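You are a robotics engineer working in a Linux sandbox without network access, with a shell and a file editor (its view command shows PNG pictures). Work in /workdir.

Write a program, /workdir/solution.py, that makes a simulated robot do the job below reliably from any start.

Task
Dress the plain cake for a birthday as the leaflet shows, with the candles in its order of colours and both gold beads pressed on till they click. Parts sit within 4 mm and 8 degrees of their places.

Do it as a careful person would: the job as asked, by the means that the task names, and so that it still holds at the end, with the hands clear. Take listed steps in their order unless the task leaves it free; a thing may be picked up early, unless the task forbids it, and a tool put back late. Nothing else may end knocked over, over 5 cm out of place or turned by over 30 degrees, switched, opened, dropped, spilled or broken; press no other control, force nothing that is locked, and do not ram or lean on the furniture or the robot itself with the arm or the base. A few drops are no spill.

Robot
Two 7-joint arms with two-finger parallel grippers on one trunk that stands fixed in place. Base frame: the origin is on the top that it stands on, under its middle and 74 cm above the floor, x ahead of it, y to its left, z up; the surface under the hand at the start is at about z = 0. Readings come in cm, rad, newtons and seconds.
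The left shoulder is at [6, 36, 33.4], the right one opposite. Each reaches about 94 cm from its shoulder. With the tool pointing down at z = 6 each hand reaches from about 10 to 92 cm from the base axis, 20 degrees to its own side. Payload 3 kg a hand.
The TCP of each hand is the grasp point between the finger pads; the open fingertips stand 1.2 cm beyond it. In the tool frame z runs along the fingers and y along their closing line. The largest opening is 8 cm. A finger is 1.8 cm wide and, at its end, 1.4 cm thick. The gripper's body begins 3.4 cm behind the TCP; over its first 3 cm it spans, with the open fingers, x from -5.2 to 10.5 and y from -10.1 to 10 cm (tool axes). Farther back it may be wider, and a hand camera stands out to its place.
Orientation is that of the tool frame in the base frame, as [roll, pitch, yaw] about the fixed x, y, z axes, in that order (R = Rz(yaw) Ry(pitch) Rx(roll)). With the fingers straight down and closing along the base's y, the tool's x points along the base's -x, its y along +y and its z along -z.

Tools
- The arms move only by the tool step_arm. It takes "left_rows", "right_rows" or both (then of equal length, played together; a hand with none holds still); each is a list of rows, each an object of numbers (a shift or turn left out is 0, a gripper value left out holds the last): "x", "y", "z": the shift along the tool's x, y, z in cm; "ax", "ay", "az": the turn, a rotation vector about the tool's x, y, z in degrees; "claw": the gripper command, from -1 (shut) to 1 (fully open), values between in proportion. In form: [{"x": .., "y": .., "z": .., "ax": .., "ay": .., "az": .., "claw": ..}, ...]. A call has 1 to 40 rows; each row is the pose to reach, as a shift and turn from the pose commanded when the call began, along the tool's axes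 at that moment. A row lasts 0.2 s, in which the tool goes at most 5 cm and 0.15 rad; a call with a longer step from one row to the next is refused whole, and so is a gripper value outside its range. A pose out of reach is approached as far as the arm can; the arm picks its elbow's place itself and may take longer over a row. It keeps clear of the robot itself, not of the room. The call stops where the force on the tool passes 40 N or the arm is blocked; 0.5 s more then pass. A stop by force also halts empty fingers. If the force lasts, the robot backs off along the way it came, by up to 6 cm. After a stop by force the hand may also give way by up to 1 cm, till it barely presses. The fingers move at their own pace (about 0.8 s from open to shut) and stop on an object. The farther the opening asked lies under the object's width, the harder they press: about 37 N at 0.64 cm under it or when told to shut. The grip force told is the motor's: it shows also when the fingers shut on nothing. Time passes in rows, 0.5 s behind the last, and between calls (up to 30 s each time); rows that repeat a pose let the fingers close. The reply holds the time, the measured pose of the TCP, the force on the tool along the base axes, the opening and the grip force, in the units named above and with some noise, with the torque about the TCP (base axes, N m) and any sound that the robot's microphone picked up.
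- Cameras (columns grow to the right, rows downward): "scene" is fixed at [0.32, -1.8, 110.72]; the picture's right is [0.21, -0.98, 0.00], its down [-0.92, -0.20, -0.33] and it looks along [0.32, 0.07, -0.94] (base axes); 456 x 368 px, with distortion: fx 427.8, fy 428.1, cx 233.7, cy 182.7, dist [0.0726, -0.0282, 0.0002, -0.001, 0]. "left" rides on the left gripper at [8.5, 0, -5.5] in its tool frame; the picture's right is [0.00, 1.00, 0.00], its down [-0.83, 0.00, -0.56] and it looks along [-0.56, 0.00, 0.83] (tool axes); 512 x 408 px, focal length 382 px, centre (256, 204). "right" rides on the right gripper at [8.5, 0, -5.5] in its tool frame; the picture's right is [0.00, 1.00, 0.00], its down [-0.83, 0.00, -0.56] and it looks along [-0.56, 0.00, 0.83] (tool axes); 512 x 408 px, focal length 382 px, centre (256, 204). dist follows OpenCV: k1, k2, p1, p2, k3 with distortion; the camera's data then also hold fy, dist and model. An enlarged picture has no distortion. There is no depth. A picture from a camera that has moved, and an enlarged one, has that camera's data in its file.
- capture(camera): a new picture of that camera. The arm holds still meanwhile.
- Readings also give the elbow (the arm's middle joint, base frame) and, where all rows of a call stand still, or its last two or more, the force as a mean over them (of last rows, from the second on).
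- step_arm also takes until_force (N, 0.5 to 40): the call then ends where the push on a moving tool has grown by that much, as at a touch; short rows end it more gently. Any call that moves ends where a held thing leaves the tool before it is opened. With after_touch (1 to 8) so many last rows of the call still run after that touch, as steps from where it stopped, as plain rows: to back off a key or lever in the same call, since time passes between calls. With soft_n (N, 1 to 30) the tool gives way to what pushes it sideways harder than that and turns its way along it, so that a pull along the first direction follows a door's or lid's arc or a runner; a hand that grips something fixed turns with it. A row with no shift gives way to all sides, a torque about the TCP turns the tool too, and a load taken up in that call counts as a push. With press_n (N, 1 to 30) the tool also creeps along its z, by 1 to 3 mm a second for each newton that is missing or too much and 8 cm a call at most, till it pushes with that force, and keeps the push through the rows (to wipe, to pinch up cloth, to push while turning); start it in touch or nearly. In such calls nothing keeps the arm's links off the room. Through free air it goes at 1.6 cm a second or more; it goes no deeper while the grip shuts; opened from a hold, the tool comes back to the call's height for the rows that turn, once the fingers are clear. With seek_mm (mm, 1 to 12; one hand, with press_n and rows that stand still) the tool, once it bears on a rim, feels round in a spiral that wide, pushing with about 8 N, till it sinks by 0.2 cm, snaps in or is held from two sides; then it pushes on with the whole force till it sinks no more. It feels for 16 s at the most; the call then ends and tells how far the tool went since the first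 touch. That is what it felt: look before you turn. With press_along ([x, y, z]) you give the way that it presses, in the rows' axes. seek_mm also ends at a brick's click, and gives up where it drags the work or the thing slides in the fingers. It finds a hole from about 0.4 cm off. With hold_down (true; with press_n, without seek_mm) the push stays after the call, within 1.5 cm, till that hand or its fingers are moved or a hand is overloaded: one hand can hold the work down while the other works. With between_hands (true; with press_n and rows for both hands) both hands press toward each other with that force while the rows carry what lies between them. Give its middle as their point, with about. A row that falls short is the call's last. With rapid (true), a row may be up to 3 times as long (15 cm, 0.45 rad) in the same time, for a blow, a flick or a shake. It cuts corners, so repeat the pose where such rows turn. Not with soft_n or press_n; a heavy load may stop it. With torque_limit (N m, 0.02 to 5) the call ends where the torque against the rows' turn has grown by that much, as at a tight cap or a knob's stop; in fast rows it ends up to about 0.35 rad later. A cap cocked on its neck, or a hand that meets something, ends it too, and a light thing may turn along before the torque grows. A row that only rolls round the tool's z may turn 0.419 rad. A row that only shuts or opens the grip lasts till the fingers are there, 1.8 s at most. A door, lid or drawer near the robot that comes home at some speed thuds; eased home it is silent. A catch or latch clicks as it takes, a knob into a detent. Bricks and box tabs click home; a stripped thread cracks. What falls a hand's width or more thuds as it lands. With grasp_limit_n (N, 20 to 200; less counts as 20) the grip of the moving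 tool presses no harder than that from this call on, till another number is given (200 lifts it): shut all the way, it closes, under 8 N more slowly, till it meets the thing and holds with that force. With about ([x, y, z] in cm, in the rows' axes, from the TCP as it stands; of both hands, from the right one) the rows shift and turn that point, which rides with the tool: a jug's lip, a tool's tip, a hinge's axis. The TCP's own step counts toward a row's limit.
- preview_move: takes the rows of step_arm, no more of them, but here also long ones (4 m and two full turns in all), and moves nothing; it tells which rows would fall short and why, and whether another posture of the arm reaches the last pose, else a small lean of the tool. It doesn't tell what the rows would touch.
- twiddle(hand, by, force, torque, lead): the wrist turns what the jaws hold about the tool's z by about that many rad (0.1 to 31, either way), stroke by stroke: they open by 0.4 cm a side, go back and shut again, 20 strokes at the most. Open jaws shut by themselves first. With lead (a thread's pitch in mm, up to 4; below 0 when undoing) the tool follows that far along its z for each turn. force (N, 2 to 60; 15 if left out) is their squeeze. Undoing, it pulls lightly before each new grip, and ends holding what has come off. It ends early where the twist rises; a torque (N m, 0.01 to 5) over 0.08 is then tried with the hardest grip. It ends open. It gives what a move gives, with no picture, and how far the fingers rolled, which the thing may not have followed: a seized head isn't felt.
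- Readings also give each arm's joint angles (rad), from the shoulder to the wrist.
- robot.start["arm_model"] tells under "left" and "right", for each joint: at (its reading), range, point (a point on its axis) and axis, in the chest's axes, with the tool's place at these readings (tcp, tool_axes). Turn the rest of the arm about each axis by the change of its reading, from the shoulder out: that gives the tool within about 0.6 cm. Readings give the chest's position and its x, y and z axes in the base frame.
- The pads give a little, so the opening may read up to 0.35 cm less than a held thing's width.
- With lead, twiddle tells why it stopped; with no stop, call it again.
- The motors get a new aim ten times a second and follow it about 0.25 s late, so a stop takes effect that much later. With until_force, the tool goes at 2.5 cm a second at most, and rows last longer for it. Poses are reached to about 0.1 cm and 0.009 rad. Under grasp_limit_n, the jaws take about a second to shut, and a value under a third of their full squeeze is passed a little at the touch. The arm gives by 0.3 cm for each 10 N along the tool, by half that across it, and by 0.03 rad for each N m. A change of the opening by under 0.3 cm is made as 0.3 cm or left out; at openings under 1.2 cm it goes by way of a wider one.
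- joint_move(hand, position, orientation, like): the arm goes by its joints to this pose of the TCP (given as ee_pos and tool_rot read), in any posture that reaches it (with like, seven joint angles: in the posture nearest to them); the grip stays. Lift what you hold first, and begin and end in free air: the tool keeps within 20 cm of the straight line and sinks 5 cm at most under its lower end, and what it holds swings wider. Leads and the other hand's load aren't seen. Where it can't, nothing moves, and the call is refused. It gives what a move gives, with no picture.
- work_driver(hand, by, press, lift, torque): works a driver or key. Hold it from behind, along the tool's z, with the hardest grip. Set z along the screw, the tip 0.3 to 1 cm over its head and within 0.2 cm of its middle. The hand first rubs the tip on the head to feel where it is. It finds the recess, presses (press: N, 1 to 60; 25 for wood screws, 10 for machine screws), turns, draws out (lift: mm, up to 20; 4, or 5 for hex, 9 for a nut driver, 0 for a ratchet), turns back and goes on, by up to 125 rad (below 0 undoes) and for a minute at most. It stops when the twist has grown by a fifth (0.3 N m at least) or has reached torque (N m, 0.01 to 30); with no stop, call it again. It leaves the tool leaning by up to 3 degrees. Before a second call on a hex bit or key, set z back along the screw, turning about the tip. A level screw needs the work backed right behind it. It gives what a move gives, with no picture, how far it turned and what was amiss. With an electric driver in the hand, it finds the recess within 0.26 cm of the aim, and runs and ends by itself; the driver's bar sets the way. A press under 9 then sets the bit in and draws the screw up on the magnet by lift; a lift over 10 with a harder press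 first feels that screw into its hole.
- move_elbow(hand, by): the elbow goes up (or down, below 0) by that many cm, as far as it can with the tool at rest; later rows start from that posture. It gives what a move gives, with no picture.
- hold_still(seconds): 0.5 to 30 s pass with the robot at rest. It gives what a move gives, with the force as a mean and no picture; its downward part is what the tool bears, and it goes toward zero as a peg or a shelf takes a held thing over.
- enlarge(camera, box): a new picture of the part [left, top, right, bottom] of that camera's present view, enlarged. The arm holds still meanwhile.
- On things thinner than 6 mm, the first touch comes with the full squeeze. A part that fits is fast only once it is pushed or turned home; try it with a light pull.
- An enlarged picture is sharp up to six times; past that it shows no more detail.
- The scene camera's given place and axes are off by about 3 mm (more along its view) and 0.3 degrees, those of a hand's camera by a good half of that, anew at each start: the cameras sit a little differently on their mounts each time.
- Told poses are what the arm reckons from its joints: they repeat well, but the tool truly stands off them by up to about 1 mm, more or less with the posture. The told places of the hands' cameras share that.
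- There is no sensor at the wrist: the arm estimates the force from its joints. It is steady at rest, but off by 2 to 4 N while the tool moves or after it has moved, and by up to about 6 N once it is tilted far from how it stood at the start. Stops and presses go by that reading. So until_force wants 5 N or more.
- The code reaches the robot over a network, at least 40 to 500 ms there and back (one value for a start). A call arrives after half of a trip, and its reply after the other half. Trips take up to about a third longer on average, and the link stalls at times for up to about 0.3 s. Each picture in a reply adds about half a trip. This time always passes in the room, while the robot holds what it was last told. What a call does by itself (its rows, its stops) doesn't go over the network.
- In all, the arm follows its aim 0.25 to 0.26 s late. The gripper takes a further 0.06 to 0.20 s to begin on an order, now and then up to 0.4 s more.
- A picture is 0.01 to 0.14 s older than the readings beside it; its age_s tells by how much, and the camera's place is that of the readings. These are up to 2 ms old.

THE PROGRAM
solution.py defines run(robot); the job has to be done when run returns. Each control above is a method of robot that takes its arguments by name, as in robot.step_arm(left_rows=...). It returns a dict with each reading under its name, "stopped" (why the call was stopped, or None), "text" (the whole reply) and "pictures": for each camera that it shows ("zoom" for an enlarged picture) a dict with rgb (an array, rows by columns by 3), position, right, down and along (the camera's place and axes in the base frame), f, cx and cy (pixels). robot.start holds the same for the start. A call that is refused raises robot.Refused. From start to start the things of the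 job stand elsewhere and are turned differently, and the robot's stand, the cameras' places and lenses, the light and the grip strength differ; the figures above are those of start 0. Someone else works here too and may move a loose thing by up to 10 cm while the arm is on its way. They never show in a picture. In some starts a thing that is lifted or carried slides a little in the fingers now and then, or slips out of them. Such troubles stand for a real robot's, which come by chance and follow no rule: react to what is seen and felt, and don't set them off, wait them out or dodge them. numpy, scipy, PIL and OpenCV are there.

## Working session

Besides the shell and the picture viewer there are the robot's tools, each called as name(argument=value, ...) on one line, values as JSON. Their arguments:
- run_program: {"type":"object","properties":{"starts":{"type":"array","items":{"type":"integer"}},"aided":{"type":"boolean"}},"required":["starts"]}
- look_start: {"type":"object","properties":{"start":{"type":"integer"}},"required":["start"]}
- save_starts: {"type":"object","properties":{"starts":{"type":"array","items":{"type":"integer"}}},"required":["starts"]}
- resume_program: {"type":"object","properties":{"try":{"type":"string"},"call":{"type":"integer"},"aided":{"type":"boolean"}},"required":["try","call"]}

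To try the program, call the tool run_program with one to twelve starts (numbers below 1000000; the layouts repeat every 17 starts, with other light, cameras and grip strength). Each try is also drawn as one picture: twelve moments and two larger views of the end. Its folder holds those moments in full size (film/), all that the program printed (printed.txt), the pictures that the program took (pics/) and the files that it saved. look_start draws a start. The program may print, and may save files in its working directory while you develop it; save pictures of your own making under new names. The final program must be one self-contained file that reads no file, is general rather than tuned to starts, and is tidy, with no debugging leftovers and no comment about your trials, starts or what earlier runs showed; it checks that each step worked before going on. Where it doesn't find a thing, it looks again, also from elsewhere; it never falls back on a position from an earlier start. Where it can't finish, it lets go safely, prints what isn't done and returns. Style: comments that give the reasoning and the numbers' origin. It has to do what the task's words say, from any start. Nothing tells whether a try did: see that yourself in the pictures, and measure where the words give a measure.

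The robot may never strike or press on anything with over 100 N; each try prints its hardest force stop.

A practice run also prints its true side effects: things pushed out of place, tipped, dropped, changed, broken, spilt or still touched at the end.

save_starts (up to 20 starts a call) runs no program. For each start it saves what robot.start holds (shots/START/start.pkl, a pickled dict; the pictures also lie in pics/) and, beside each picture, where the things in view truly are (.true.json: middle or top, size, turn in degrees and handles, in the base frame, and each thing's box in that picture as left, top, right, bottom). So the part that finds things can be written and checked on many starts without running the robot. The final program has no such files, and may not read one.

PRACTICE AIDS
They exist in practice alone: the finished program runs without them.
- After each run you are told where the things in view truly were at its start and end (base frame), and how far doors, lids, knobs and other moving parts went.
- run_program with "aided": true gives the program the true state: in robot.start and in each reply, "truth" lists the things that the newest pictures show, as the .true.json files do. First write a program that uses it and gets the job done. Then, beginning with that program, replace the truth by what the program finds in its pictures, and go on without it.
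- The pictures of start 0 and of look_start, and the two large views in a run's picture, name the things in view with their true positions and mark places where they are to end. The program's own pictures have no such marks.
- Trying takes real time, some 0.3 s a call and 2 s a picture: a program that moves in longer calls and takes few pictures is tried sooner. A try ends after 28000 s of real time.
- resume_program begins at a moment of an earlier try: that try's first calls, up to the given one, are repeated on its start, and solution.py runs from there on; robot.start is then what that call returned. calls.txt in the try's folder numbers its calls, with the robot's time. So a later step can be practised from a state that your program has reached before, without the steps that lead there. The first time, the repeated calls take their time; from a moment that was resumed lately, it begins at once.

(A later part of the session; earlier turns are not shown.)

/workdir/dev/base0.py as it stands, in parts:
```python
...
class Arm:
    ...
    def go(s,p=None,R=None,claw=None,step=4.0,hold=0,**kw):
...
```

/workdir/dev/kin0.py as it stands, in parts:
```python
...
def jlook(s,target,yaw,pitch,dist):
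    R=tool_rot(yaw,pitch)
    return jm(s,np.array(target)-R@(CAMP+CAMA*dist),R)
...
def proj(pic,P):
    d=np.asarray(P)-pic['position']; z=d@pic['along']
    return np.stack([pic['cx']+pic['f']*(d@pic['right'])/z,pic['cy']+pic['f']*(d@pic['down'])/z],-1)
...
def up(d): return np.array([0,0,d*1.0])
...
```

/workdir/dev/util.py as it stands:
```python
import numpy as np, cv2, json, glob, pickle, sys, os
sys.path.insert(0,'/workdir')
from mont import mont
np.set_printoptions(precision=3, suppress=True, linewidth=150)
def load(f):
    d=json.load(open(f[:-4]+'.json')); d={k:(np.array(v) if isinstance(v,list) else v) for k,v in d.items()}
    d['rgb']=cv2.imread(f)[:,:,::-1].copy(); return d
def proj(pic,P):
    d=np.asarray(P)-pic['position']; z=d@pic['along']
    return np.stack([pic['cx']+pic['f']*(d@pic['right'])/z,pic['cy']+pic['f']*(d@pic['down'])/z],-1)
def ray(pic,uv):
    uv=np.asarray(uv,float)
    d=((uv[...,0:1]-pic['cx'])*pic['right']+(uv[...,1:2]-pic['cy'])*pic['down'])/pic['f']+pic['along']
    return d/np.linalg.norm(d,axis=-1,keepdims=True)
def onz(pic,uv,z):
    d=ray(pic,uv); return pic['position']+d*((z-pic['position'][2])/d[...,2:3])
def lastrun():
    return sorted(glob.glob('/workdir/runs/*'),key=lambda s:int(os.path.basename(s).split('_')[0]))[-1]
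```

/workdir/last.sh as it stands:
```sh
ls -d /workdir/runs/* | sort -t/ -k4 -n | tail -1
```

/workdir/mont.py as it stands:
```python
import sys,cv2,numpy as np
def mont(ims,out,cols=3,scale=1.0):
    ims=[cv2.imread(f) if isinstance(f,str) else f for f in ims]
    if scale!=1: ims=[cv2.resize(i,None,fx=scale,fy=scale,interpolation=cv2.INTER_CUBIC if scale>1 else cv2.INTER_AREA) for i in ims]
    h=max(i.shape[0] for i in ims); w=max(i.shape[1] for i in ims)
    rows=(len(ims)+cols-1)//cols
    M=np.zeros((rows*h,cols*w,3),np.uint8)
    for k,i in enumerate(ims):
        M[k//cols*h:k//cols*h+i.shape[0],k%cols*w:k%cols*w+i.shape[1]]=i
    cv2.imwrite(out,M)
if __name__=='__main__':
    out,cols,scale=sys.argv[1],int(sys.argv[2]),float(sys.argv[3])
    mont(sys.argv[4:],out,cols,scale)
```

resume_program(try="011_start0", call=161, aided=true)

```text
start 0: the program ran to its end; ended at 262 s after 23 calls; force stops 1, the hardest at 40 N; side effects: none; picture: runs/012_start0/film.png
truly, at the start (base frame, cm): iced plain cake middle [33.9, 4.0, 3.8], turned -179.0 degrees; candle holder middle [42.9, 35.9, 1.9], turned -160.0 degrees; red candle middle [38.5, 27.1, 4.4], turned -90.0 degrees; candle holder middle [45.7, 39.6, 2.7], turned -57.0 degrees; yellow candle middle [38.5, 40.3, 4.4], turned -90.0 degrees; candle holder middle [29.2, 48.9, 1.9], turned -16.0 degrees; green candle middle [38.5, 22.7, 4.4], turned -90.0 degrees; candle holder middle [32.0, 24.9, 1.9], turned 97.0 degrees; blue candle middle [38.5, 31.5, 4.4], turned -90.0 degrees; candle holder middle [46.3, 23.3, 2.7], turned -150.0 degrees; purple candle middle [38.5, 35.9, 4.4], turned -90.0 degrees; banner pole middle [43.3, -19.6, 8.4], turned -83.0 degrees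; banner pole middle [44.6, -29.6, 8.4], turned -83.0 degrees; birthday banner middle [31.2, -35.1, 2.3], turned 15.0 degrees; pole bead middle [20.5, -20.1, 0.9], turned 62.0 degrees; pole bead middle [46.7, -39.4, 0.9], turned 80.0 degrees
truly, at the end (base frame, cm): iced plain cake middle [34.0, 4.1, 3.8], turned -179.0 degrees; candle holder middle [42.9, 35.8, 1.9], turned -160.0 degrees; red candle middle [38.5, 27.1, 4.4], turned -90.0 degrees; candle holder middle [45.7, 39.6, 2.7], turned -58.0 degrees; yellow candle middle [38.5, 40.3, 4.4], turned -90.0 degrees; candle holder middle [29.2, 48.9, 1.9], turned -16.0 degrees; green candle middle [33.9, 10.3, 11.4], turned -88.0 degrees; candle holder middle [32.0, 24.9, 1.9], turned 96.0 degrees; blue candle middle [38.5, 31.5, 4.4], turned -90.0 degrees; candle holder middle [33.9, 10.3, 7.3], turned -59.0 degrees; purple candle middle [38.5, 35.9, 4.4], turned -90.0 degrees; banner pole middle [40.1, 0.6, 12.7], turned -81.0 degrees; banner pole middle [28.0, 0.5, 12.7], turned -80.0 degrees; birthday banner middle [34.0, 0.5, 17.5], turned 1.0 degrees; pole bead middle [28.0, 0.5, 20.2], turned -172.0 degrees; pole bead middle [46.7, -39.4, 0.9], turned 80.0 degrees
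l go [38.5 22.7  6.3] err [-0.02  0.01 -0.05] F [-1.  -0.9 -0.6] w 0.0 6.0 []
   TRUTH green candle [33.6, 9.9, 11.4] -90.0 8
l go [33.891 10.349 14.7  ] err [0.049 0.031 1.05 ] F [-1.6 -0.1  2.5] w 0.0 0.1 ['stopped in row 2 (left hand): the force on the tool passed its limit at 40 N (the readings are from after the stop); the commanded pose is now the measured one']
l go [33.94 10.38 15.45] err [0.07 0.01 0.11] F [-1.4 -0.6  3.2] w 0.0 0.0 []
l go [33.94 10.38 15.15] err [ 0.07 -0.01  0.24] F [-1.6 -0.6  6.1] w 0.0 0.1 []
l go [33.94 10.38 14.85] err [ 0.11 -0.02  0.4 ] F [-2.4 -1.4 10. ] w 0.0 0.1 []
l go [33.94 10.38 14.55] err [ 0.29 -0.05  0.84] F [-0.6  0.3  7.1] w 0.0 0.4 ["stopped in row 4 (left hand): the force on the tool changed by as much as was asked; the commanded pose now lies on the row's line, as far along as the tool got"]
l go [34.23 10.33 15.39] err [ 0.09 -0.01  0.29] F [-0.7 -1.2  2.9] w 2.79 0.0 []
l go [34.23 10.33 21.39] err [-0.13 -0.02 -0.24] F [-0.3 -1.6 -1.4] w 2.79 0.0 []
   TRUTH green candle [33.9, 10.3, 11.4] -88.0 0
   TRUTH candle holder [33.9, 10.3, 7.2] -59.0 0
```

```bash
cd /workdir; D=$(sh last.sh); P=$D/pics; echo $D; ls $P | grep png | tr '\n' ' '; python3 mont.py v/a.png 4 0.7 $(ls $P/*.png | grep -v 000_ | tail -n +2)
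```

```text
/workdir/runs/012_start0
199_zoom.png 204_zoom.png 206_left.png 207_zoom.png 211_zoom.png 212_zoom.png 214_zoom.png 215_zoom.png 223_zoom.png 224_zoom.png 
```

View /workdir/v/a.png

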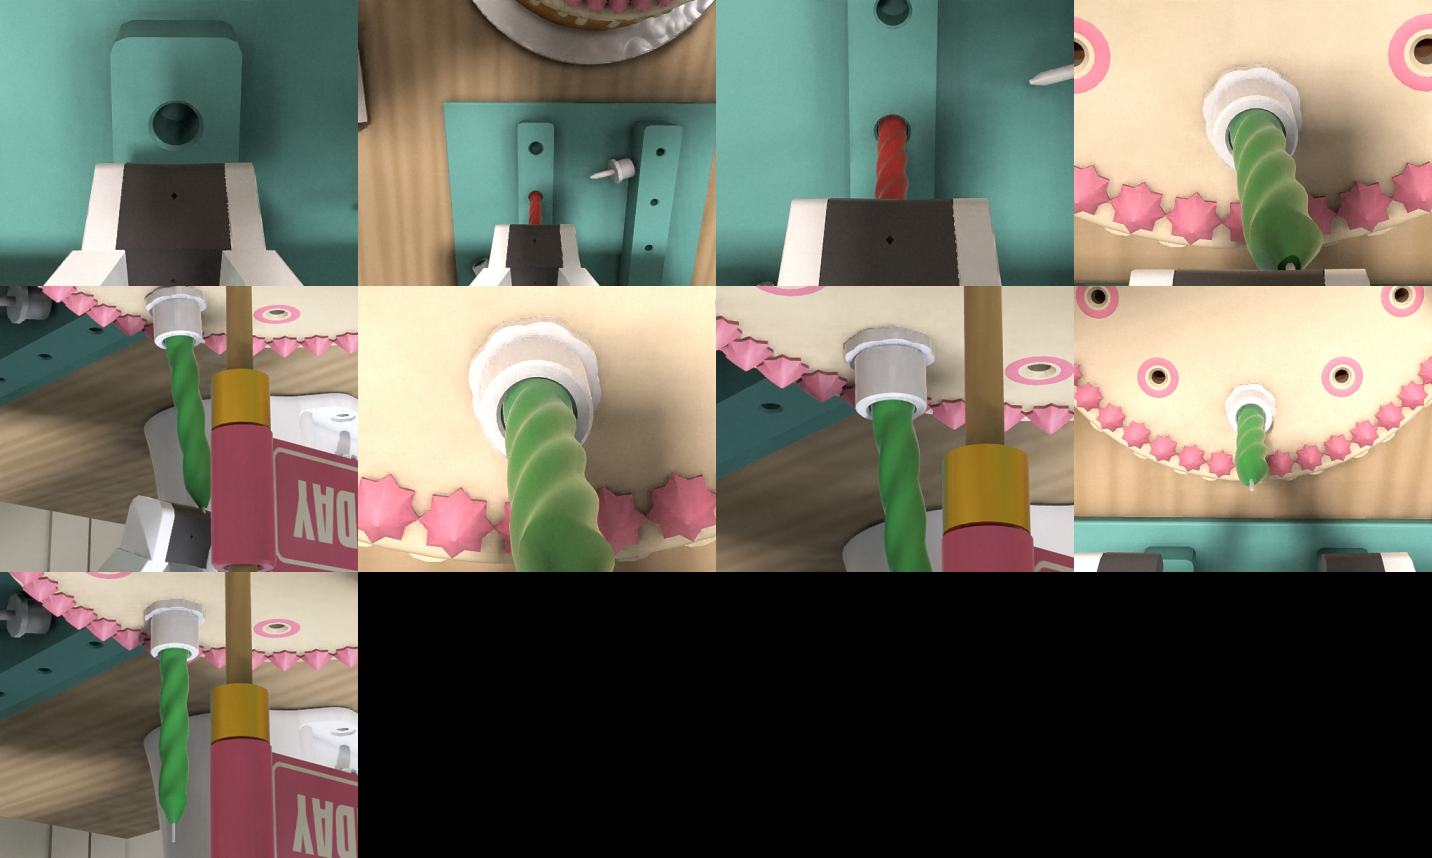

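```bash
cd /workdir
cat dev/base0.py dev/kin0.py > solution.py; cat >> solution.py <<'EOF'
def run(robot):
    L=Arm(robot,'left'); Rr=Arm(robot,'right'); data=[]; seen={}
    def note(tag,s,r):
        T=r.get('truth'); T=T['things'] if isinstance(T,dict) else T
        for t in T: seen[(t['name'],tuple(t['centre']))]=t
        data.append(dict(tag=tag,side=s.side,pic=list(r['pictures'].values())[0],p=s.p,R=s.R,w=s.w,truth=T))
    def cap(tag,s): note(tag,s,robot.capture(camera=s.side))
    def zoom(tag,s,k,uv):
        u=np.clip(uv[0],256/k,512-256/k); v=np.clip(uv[1],204/k,408-204/k)
        note(tag,s,robot.enlarge(camera=s.side,box=[int(u-256/k),int(v-204/k),int(u+256/k),int(v+204/k)]))
    def parts(s,names):
        pic=data[-1]['pic']
        for (n,c),t in list(seen.items()):
            if n in names: zoom(n+str(list(c)),s,3 if 'banner' in n else 6,proj(pic,c))
    L.go(L.cp+up(14)); Rr.go(Rr.cp+up(14))
    L.jlook([38,32,0],0,-34.2,55); Rr.jlook([36,-28,0],0,-34.2,55)
    for s,names in ((L,['candle holder']),(Rr,['pole bead','birthday banner'])):
        cap('survey',s); parts(s,names)
        zoom('fingerL',s,4,(64,357)); zoom('fingerR',s,4,(448,357))
    Rr.jlook([36,2,0],0,-34.2,55); cap('survey',Rr)
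    c=[k[1] for k in seen if 'plain cake' in k[0]][0]
    zoom('cake',Rr,2.2,proj(data[-1]['pic'],[c[0],c[1],7.5]))
    Rr.jlook([57,0,12],0,8,48); cap('leaflet',Rr); zoom('leaflet2',Rr,2,(220,150))
    pickle.dump((data,seen),open('data.pkl','wb'))
EOF
```

```text
(no output)
```

run_program(starts=[17,18,19,20,21,22,23,24,25], aided=true)

```text
start 17: the program ran to its end; ended at 13 s after 24 calls; force stops 0; side effects: none; picture: runs/013_start17/film.png
truly, at the start (base frame, cm): iced plain cake middle [33.9, 4.0, 3.8], turned -179.0 degrees; candle holder middle [42.9, 35.9, 1.9], turned -160.0 degrees; red candle middle [38.5, 27.1, 4.4], turned -90.0 degrees; candle holder middle [45.7, 39.6, 2.7], turned -57.0 degrees; yellow candle middle [38.5, 40.3, 4.4], turned -90.0 degrees; candle holder middle [29.2, 48.9, 1.9], turned -16.0 degrees; green candle middle [38.5, 22.7, 4.4], turned -90.0 degrees; candle holder middle [32.0, 24.9, 1.9], turned 97.0 degrees; blue candle middle [38.5, 31.5, 4.4], turned -90.0 degrees; candle holder middle [46.3, 23.3, 2.7], turned -150.0 degrees; purple candle middle [38.5, 35.9, 4.4], turned -90.0 degrees; banner pole middle [43.3, -19.6, 8.4], turned -83.0 degrees; banner pole middle [44.6, -29.6, 8.4], turned -83.0 degrees; birthday banner middle [31.2, -35.1, 2.3], turned 15.0 degrees; pole bead middle [20.5, -20.1, 0.9], turned 62.0 degrees; pole bead middle [46.7, -39.4, 0.9], turned 80.0 degrees
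truly, at the end (base frame, cm): iced plain cake middle [33.9, 4.0, 3.8], turned -179.0 degrees; candle holder middle [42.9, 35.9, 1.9], turned -160.0 degrees; red candle middle [38.5, 27.1, 4.4], turned -90.0 degrees; candle holder middle [45.7, 39.6, 2.7], turned -57.0 degrees; yellow candle middle [38.5, 40.3, 4.4], turned -90.0 degrees; candle holder middle [29.2, 48.9, 1.9], turned -16.0 degrees; green candle middle [38.5, 22.7, 4.4], turned -90.0 degrees; candle holder middle [32.0, 24.9, 1.9], turned 97.0 degrees; blue candle middle [38.5, 31.5, 4.4], turned -90.0 degrees; candle holder middle [46.3, 23.3, 2.7], turned -150.0 degrees; purple candle middle [38.5, 35.9, 4.4], turned -90.0 degrees; banner pole middle [43.3, -19.6, 8.4], turned -83.0 degrees; banner pole middle [44.6, -29.6, 8.4], turned -83.0 degrees; birthday banner middle [31.2, -35.1, 2.3], turned 15.0 degrees; pole bead middle [46.7, -39.4, 0.9], turned 80.0 degrees; birthday cake leaflet middle [62.3, -0.5, 13.3], turned -92.0 degrees

start 18: the program ran to its end; ended at 14 s after 24 calls; force stops 0; side effects: none; picture: runs/013_start18/film.png
truly, at the start (base frame, cm): iced plain cake middle [37.4, -10.2, 3.8], turned -90.0 degrees; candle holder middle [44.9, 19.7, 1.9], turned 161.0 degrees; red candle middle [38.5, 12.1, 4.4], turned -90.0 degrees; candle holder middle [43.3, 15.6, 1.9], turned 86.0 degrees; yellow candle middle [38.5, 25.3, 4.4], turned -90.0 degrees; candle holder middle [32.8, 32.5, 1.9], turned -162.0 degrees; green candle middle [38.5, 7.7, 4.4], turned -90.0 degrees; candle holder middle [44.6, 5.0, 2.7], turned -25.0 degrees; blue candle middle [38.5, 16.5, 4.4], turned -90.0 degrees; candle holder middle [23.8, 28.3, 1.9], turned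 77.0 degrees; purple candle middle [38.5, 20.9, 4.4], turned -90.0 degrees; banner pole middle [42.6, -34.7, 8.4], turned -85.0 degrees; banner pole middle [43.4, -44.7, 8.4], turned -85.0 degrees; birthday banner middle [38.5, -43.6, 2.3], turned 81.0 degrees; pole bead middle [20.7, -34.8, 0.9], turned 128.0 degrees; pole bead middle [42.6, -27.7, 1.7], turned 139.0 degrees
truly, at the end (base frame, cm): iced plain cake middle [37.4, -10.2, 3.8], turned -90.0 degrees; candle holder middle [44.9, 19.7, 1.9], turned 161.0 degrees; red candle middle [38.5, 12.1, 4.4], turned -90.0 degrees; candle holder middle [43.3, 15.6, 1.9], turned 86.0 degrees; yellow candle middle [38.5, 25.3, 4.4], turned -90.0 degrees; candle holder middle [32.8, 32.5, 1.9], turned -162.0 degrees; green candle middle [38.5, 7.7, 4.4], turned -90.0 degrees; candle holder middle [44.6, 5.0, 2.7], turned -25.0 degrees; blue candle middle [38.5, 16.5, 4.4], turned -90.0 degrees; candle holder middle [23.8, 28.3, 1.9], turned 77.0 degrees; purple candle middle [38.5, 20.9, 4.4], turned -90.0 degrees; banner pole middle [42.6, -34.7, 8.4], turned -85.0 degrees; pole bead middle [42.6, -27.7, 1.7], turned 139.0 degrees; birthday cake leaflet middle [61.0, -6.0, 13.3], turned -90.0 degrees

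start 19: the program ran to its end; ended at 12 s after 24 calls; force stops 0; side effects: none; picture: runs/013_start19/film.png
truly, at the start (base frame, cm): iced plain cake middle [35.4, -1.5, 3.8], turned -91.0 degrees; candle holder middle [32.7, 40.5, 1.9], turned 51.0 degrees; red candle middle [38.5, 22.1, 4.4], turned -90.0 degrees; candle holder middle [31.7, 28.8, 2.7], turned -70.0 degrees; yellow candle middle [38.5, 35.3, 4.4], turned -90.0 degrees; candle holder middle [42.2, 38.1, 2.7], turned 128.0 degrees; green candle middle [38.5, 17.7, 4.4], turned -90.0 degrees; candle holder middle [21.6, 13.9, 1.9], turned -46.0 degrees; blue candle middle [38.5, 26.5, 4.4], turned -90.0 degrees; candle holder middle [22.6, 24.7, 2.7], turned -34.0 degrees; purple candle middle [38.5, 30.9, 4.4], turned -90.0 degrees; banner pole middle [41.6, -23.8, 8.4], turned -88.0 degrees; banner pole middle [41.9, -33.8, 8.4], turned -88.0 degrees; birthday banner middle [25.1, -39.1, 2.3], turned 30.0 degrees; pole bead middle [16.7, -14.7, 0.9], turned 47.0 degrees; pole bead middle [36.2, -43.6, 0.9], turned 45.0 degrees
truly, at the end (base frame, cm): iced plain cake middle [35.4, -1.5, 3.8], turned -91.0 degrees; candle holder middle [32.7, 40.5, 1.9], turned 51.0 degrees; red candle middle [38.5, 22.1, 4.4], turned -90.0 degrees; candle holder middle [31.7, 28.8, 2.7], turned -70.0 degrees; yellow candle middle [38.5, 35.3, 4.4], turned -90.0 degrees; candle holder middle [42.2, 38.1, 2.7], turned 128.0 degrees; green candle middle [38.5, 17.7, 4.4], turned -90.0 degrees; candle holder middle [21.6, 13.9, 1.9], turned -46.0 degrees; blue candle middle [38.5, 26.5, 4.4], turned -90.0 degrees; candle holder middle [22.6, 24.7, 2.7], turned -34.0 degrees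; purple candle middle [38.5, 30.9, 4.4], turned -90.0 degrees; banner pole middle [41.6, -23.8, 8.4], turned -88.0 degrees; banner pole middle [41.9, -33.8, 8.4], turned -88.0 degrees; pole bead middle [36.2, -43.6, 0.9], turned 45.0 degrees; birthday cake leaflet middle [61.2, 1.9, 13.3], turned -91.0 degrees

start 20: the program ran to its end; ended at 15 s after 24 calls; force stops 0; side effects: none; picture: runs/013_start20/film.png
truly, at the start (base frame, cm): iced plain cake middle [35.5, 8.5, 3.8], turned -90.0 degrees; candle holder middle [44.8, 36.8, 2.7], turned -28.0 degrees; red candle middle [41.1, 32.4, 4.4], turned -90.0 degrees; candle holder middle [46.3, 41.9, 2.7], turned 109.0 degrees; yellow candle middle [41.1, 45.6, 4.4], turned -90.0 degrees; candle holder middle [37.9, 43.6, 2.7], turned -80.0 degrees; green candle middle [41.1, 28.0, 4.4], turned -90.0 degrees; candle holder middle [24.4, 32.0, 1.9], turned 81.0 degrees; blue candle middle [41.1, 36.8, 4.4], turned -90.0 degrees; candle holder middle [20.0, 23.6, 1.9], turned 66.0 degrees; purple candle middle [41.1, 41.2, 4.4], turned -90.0 degrees; banner pole middle [41.5, -15.5, 8.4], turned -93.0 degrees; banner pole middle [41.0, -25.5, 8.4], turned -93.0 degrees; birthday banner middle [30.4, -20.6, 2.3], turned 25.0 degrees; pole bead middle [21.9, -6.0, 0.9], turned 118.0 degrees; pole bead middle [35.1, -32.2, 1.7], turned 100.0 degrees
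truly, at the end (base frame, cm): iced plain cake middle [35.5, 8.5, 3.8], turned -90.0 degrees; candle holder middle [44.8, 36.8, 2.7], turned -28.0 degrees; red candle middle [41.1, 32.4, 4.4], turned -90.0 degrees; candle holder middle [46.3, 41.9, 2.7], turned 109.0 degrees; yellow candle middle [41.1, 45.6, 4.4], turned -90.0 degrees; candle holder middle [37.9, 43.6, 2.7], turned -80.0 degrees; green candle middle [41.1, 28.0, 4.4], turned -90.0 degrees; candle holder middle [24.4, 32.0, 1.9], turned 81.0 degrees; blue candle middle [41.1, 36.8, 4.4], turned -90.0 degrees; candle holder middle [20.0, 23.6, 1.9], turned 66.0 degrees; purple candle middle [41.1, 41.2, 4.4], turned -90.0 degrees; banner pole middle [41.5, -15.5, 8.4], turned -93.0 degrees; banner pole middle [41.0, -25.5, 8.4], turned -93.0 degrees; birthday banner middle [30.4, -20.6, 2.3], turned 25.0 degrees

start 21: the program ran to its end; ended at 13 s after 24 calls; force stops 0; side effects: none; picture: runs/013_start21/film.png
truly, at the start (base frame, cm): iced plain cake middle [22.0, -2.1, 3.8], turned -97.0 degrees; candle holder middle [28.2, 31.7, 1.9], turned 41.0 degrees; red candle middle [33.5, 22.1, 4.4], turned -90.0 degrees; candle holder middle [34.5, 42.2, 1.9], turned -125.0 degrees; yellow candle middle [33.5, 35.3, 4.4], turned -90.0 degrees; candle holder middle [28.7, 28.9, 1.9], turned -80.0 degrees; green candle middle [33.5, 17.7, 4.4], turned -90.0 degrees; candle holder middle [18.1, 15.9, 2.7], turned -113.0 degrees; blue candle middle [33.5, 26.5, 4.4], turned -90.0 degrees; candle holder middle [29.5, 10.6, 1.9], turned 107.0 degrees; purple candle middle [33.5, 30.9, 4.4], turned -90.0 degrees; banner pole middle [36.7, -28.8, 8.4], turned -88.0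 degrees; banner pole middle [37.0, -38.8, 8.4], turned -88.0 degrees; birthday banner middle [22.9, -38.5, 2.3], turned -143.0 degrees; pole bead middle [10.2, -25.2, 0.9], turned -154.0 degrees; pole bead middle [27.2, -22.7, 1.7], turned -152.0 degrees
truly, at the end (base frame, cm): iced plain cake middle [22.0, -2.1, 3.8], turned -97.0 degrees; candle holder middle [28.2, 31.7, 1.9], turned 41.0 degrees; red candle middle [33.5, 22.1, 4.4], turned -90.0 degrees; candle holder middle [34.5, 42.2, 1.9], turned -125.0 degrees; yellow candle middle [33.5, 35.3, 4.4], turned -90.0 degrees; candle holder middle [28.7, 28.9, 1.9], turned -80.0 degrees; green candle middle [33.5, 17.7, 4.4], turned -90.0 degrees; candle holder middle [18.1, 15.9, 2.7], turned -113.0 degrees; blue candle middle [33.5, 26.5, 4.4], turned -90.0 degrees; candle holder middle [29.5, 10.6, 1.9], turned 107.0 degrees; purple candle middle [33.5, 30.9, 4.4], turned -90.0 degrees; birthday banner middle [22.9, -38.5, 2.3], turned -143.0 degrees; pole bead middle [10.2, -25.2, 0.9], turned -154.0 degrees; pole bead middle [27.2, -22.7, 1.7], turned -152.0 degrees; birthday cake leaflet middle [55.2, 6.5, 13.3], turned -87.0 degrees

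start 22: the program ran to its end; ended at 11 s after 24 calls; force stops 0; side effects: none; picture: runs/013_start22/film.png
truly, at the start (base frame, cm): iced plain cake middle [37.1, -3.1, 3.8], turned 178.0 degrees; candle holder middle [46.2, 35.9, 2.7], turned -174.0 degrees; red candle middle [38.5, 22.1, 4.4], turned -90.0 degrees; candle holder middle [45.1, 31.6, 1.9], turned -135.0 degrees; yellow candle middle [38.5, 35.3, 4.4], turned -90.0 degrees; candle holder middle [33.9, 27.3, 2.7], turned -133.0 degrees; green candle middle [38.5, 17.7, 4.4], turned -90.0 degrees; candle holder middle [22.6, 16.5, 2.7], turned -134.0 degrees; blue candle middle [38.5, 26.5, 4.4], turned -90.0 degrees; purple candle middle [38.5, 30.9, 4.4], turned -90.0 degrees; banner pole middle [41.5, -24.5, 8.4], turned -90.0 degrees; banner pole middle [41.5, -34.5, 8.4], turned -90.0 degrees; birthday banner middle [44.2, -43.6, 1.5], turned 16.0 degrees; pole bead middle [24.3, -24.5, 1.7], turned -109.0 degrees; pole bead middle [26.7, -37.7, 1.7], turned 104.0 degrees; birthday cake leaflet middle [61.8, 0.2, 13.3], turned -91.0 degrees
truly, at the end (base frame, cm): iced plain cake middle [37.1, -3.1, 3.8], turned 178.0 degrees; candle holder middle [46.2, 35.9, 2.7], turned -174.0 degrees; red candle middle [38.5, 22.1, 4.4], turned -90.0 degrees; candle holder middle [45.1, 31.6, 1.9], turned -135.0 degrees; yellow candle middle [38.5, 35.3, 4.4], turned -90.0 degrees; candle holder middle [33.9, 27.3, 2.7], turned -133.0 degrees; green candle middle [38.5, 17.7, 4.4], turned -90.0 degrees; candle holder middle [22.6, 16.5, 2.7], turned -134.0 degrees; blue candle middle [38.5, 26.5, 4.4], turned -90.0 degrees; candle holder middle [35.9, 12.3, 1.1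], turned 122.0 degrees; purple candle middle [38.5, 30.9, 4.4], turned -90.0 degrees; banner pole middle [41.5, -24.5, 8.4], turned -90.0 degrees; banner pole middle [41.5, -34.5, 8.4], turned -90.0 degrees; birthday banner middle [44.2, -43.6, 1.5], turned 16.0 degrees; pole bead middle [24.3, -24.5, 1.7], turned -109.0 degrees; pole bead middle [26.7, -37.7, 1.7], turned 104.0 degrees

start 23: the program ran to its end; ended at 12 s after 24 calls; force stops 0; side effects: none; picture: runs/013_start23/film.png
truly, at the start (base frame, cm): iced plain cake middle [28.5, -1.4, 3.8], turned 11.0 degrees; candle holder middle [32.3, 28.8, 1.9], turned 30.0 degrees; red candle middle [38.5, 22.1, 4.4], turned -90.0 degrees; candle holder middle [35.0, 41.5, 1.9], turned -74.0 degrees; yellow candle middle [38.5, 35.3, 4.4], turned -90.0 degrees; candle holder middle [45.6, 37.8, 1.9], turned 62.0 degrees; green candle middle [38.5, 17.7, 4.4], turned -90.0 degrees; candle holder middle [44.0, 26.1, 1.9], turned 2.0 degrees; blue candle middle [38.5, 26.5, 4.4], turned -90.0 degrees; candle holder middle [24.6, 43.9, 1.9], turned 10.0 degrees; purple candle middle [38.5, 30.9, 4.4], turned -90.0 degrees; banner pole middle [45.1, -27.2, 8.4], turned -95.0 degrees; banner pole middle [44.3, -37.2, 8.4], turned -95.0 degrees; birthday banner middle [30.4, -42.0, 2.3], turned -176.0 degrees; pole bead middle [14.3, -20.6, 0.9], turned 105.0 degrees; pole bead middle [26.4, -30.9, 1.7], turned 44.0 degrees
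truly, at the end (base frame, cm): iced plain cake middle [28.5, -1.4, 3.8], turned 11.0 degrees; candle holder middle [32.3, 28.8, 1.9], turned 30.0 degrees; red candle middle [38.5, 22.1, 4.4], turned -90.0 degrees; candle holder middle [35.0, 41.5, 1.9], turned -74.0 degrees; yellow candle middle [38.5, 35.3, 4.4], turned -90.0 degrees; candle holder middle [45.6, 37.8, 1.9], turned 62.0 degrees; green candle middle [38.5, 17.7, 4.4], turned -90.0 degrees; candle holder middle [44.0, 26.1, 1.9], turned 2.0 degrees; blue candle middle [38.5, 26.5, 4.4], turned -90.0 degrees; candle holder middle [24.6, 43.9, 1.9], turned 10.0 degrees; purple candle middle [38.5, 30.9, 4.4], turned -90.0 degrees; banner pole middle [45.1, -27.2, 8.4], turned -95.0 degrees; birthday banner middle [30.4, -42.0, 2.3], turned -176.0 degrees; pole bead middle [14.3, -20.6, 0.9], turned 105.0 degrees; pole bead middle [26.4, -30.9, 1.7], turned 44.0 degrees; birthday cake leaflet middle [60.2, 8.0, 13.3], turned -96.0 degrees

start 24: the program ran to its end; ended at 13 s after 24 calls; force stops 0; side effects: none; picture: runs/013_start24/film.png
truly, at the start (base frame, cm): iced plain cake middle [36.9, 7.7, 3.8], turned -92.0 degrees; candle holder middle [34.8, 50.0, 1.1], turned 52.0 degrees; red candle middle [38.5, 32.1, 4.4], turned -90.0 degrees; candle holder middle [42.9, 51.9, 1.9], turned 150.0 degrees; yellow candle middle [38.5, 45.3, 4.4], turned -90.0 degrees; candle holder middle [32.8, 39.5, 2.7], turned -64.0 degrees; green candle middle [38.5, 27.7, 4.4], turned -90.0 degrees; candle holder middle [33.6, 27.1, 2.7], turned 38.0 degrees; blue candle middle [38.5, 36.5, 4.4], turned -90.0 degrees; candle holder middle [42.6, 32.0, 1.9], turned 110.0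 degrees; purple candle middle [38.5, 40.9, 4.4], turned -90.0 degrees; banner pole middle [41.3, -15.0, 8.4], turned -93.0 degrees; banner pole middle [40.8, -24.9, 8.4], turned -93.0 degrees; birthday banner middle [48.2, -17.4, 1.1], turned -74.0 degrees; pole bead middle [17.0, -14.7, 0.9], turned 83.0 degrees; pole bead middle [22.9, -31.2, 1.7], turned 100.0 degrees
truly, at the end (base frame, cm): iced plain cake middle [36.9, 7.7, 3.8], turned -92.0 degrees; candle holder middle [34.8, 50.0, 1.1], turned 52.0 degrees; red candle middle [38.5, 32.1, 4.4], turned -90.0 degrees; candle holder middle [42.9, 51.9, 1.9], turned 150.0 degrees; yellow candle middle [38.5, 45.3, 4.4], turned -90.0 degrees; candle holder middle [32.8, 39.5, 2.7], turned -64.0 degrees; green candle middle [38.5, 27.7, 4.4], turned -90.0 degrees; candle holder middle [33.6, 27.1, 2.7], turned 38.0 degrees; blue candle middle [38.5, 36.5, 4.4], turned -90.0 degrees; candle holder middle [42.6, 32.0, 1.9], turned 110.0 degrees; purple candle middle [38.5, 40.9, 4.4], turned -90.0 degrees; banner pole middle [41.3, -15.0, 8.4], turned -93.0 degrees; banner pole middle [40.8, -24.9, 8.4], turned -93.0 degrees; birthday banner middle [48.2, -17.4, 1.1], turned -74.0 degrees; pole bead middle [17.0, -14.7, 0.9], turned 83.0 degrees

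start 25: the program ran to its end; ended at 12 s after 24 calls; force stops 0; side effects: none; picture: runs/013_start25/film.png
truly, at the start (base frame, cm): iced plain cake middle [35.0, -0.5, 3.8], turned -87.0 degrees; candle holder middle [44.5, 37.7, 2.7], turned -85.0 degrees; red candle middle [38.5, 22.1, 4.4], turned -90.0 degrees; candle holder middle [45.2, 32.3, 2.7], turned -33.0 degrees; yellow candle middle [38.5, 35.3, 4.4], turned -90.0 degrees; candle holder middle [33.1, 32.1, 1.9], turned -107.0 degrees; green candle middle [38.5, 17.7, 4.4], turned -90.0 degrees; candle holder middle [24.2, 33.8, 2.7], turned 135.0 degrees; blue candle middle [38.5, 26.5, 4.4], turned -90.0 degrees; candle holder middle [21.6, 17.3, 1.9], turned 46.0 degrees; purple candle middle [38.5, 30.9, 4.4], turned -90.0 degrees; banner pole middle [43.2, -26.6, 8.4], turned -90.0 degrees; banner pole middle [43.2, -36.6, 8.4], turned -90.0 degrees; birthday banner middle [28.1, -31.1, 2.3], turned 144.0 degrees; pole bead middle [27.1, -19.6, 1.7], turned -164.0 degrees; pole bead middle [38.4, -42.1, 1.7], turned -4.0 degrees
truly, at the end (base frame, cm): iced plain cake middle [35.0, -0.5, 3.8], turned -87.0 degrees; candle holder middle [44.5, 37.7, 2.7], turned -85.0 degrees; red candle middle [38.5, 22.1, 4.4], turned -90.0 degrees; candle holder middle [45.2, 32.3, 2.7], turned -33.0 degrees; yellow candle middle [38.5, 35.3, 4.4], turned -90.0 degrees; candle holder middle [33.1, 32.1, 1.9], turned -107.0 degrees; green candle middle [38.5, 17.7, 4.4], turned -90.0 degrees; candle holder middle [24.2, 33.8, 2.7], turned 135.0 degrees; blue candle middle [38.5, 26.5, 4.4], turned -90.0 degrees; candle holder middle [21.6, 17.3, 1.9], turned 46.0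 degrees; purple candle middle [38.5, 30.9, 4.4], turned -90.0 degrees; banner pole middle [43.2, -26.6, 8.4], turned -90.0 degrees; banner pole middle [43.2, -36.6, 8.4], turned -90.0 degrees; birthday banner middle [28.1, -31.1, 2.3], turned 144.0 degrees; pole bead middle [27.1, -19.6, 1.7], turned -164.0 degrees; pole bead middle [38.4, -42.1, 1.7], turned -4.0 degrees
```

```bash
ls /workdir/runs
```

```text
002_start1
003_start0
004_start0
005_start0
006_start0
007_start0
008_start0
009_start0
010_start0
011_start0
012_start0
013_start17
013_start18
013_start19
013_start20
013_start21
013_start22
013_start23
013_start24
013_start25
```

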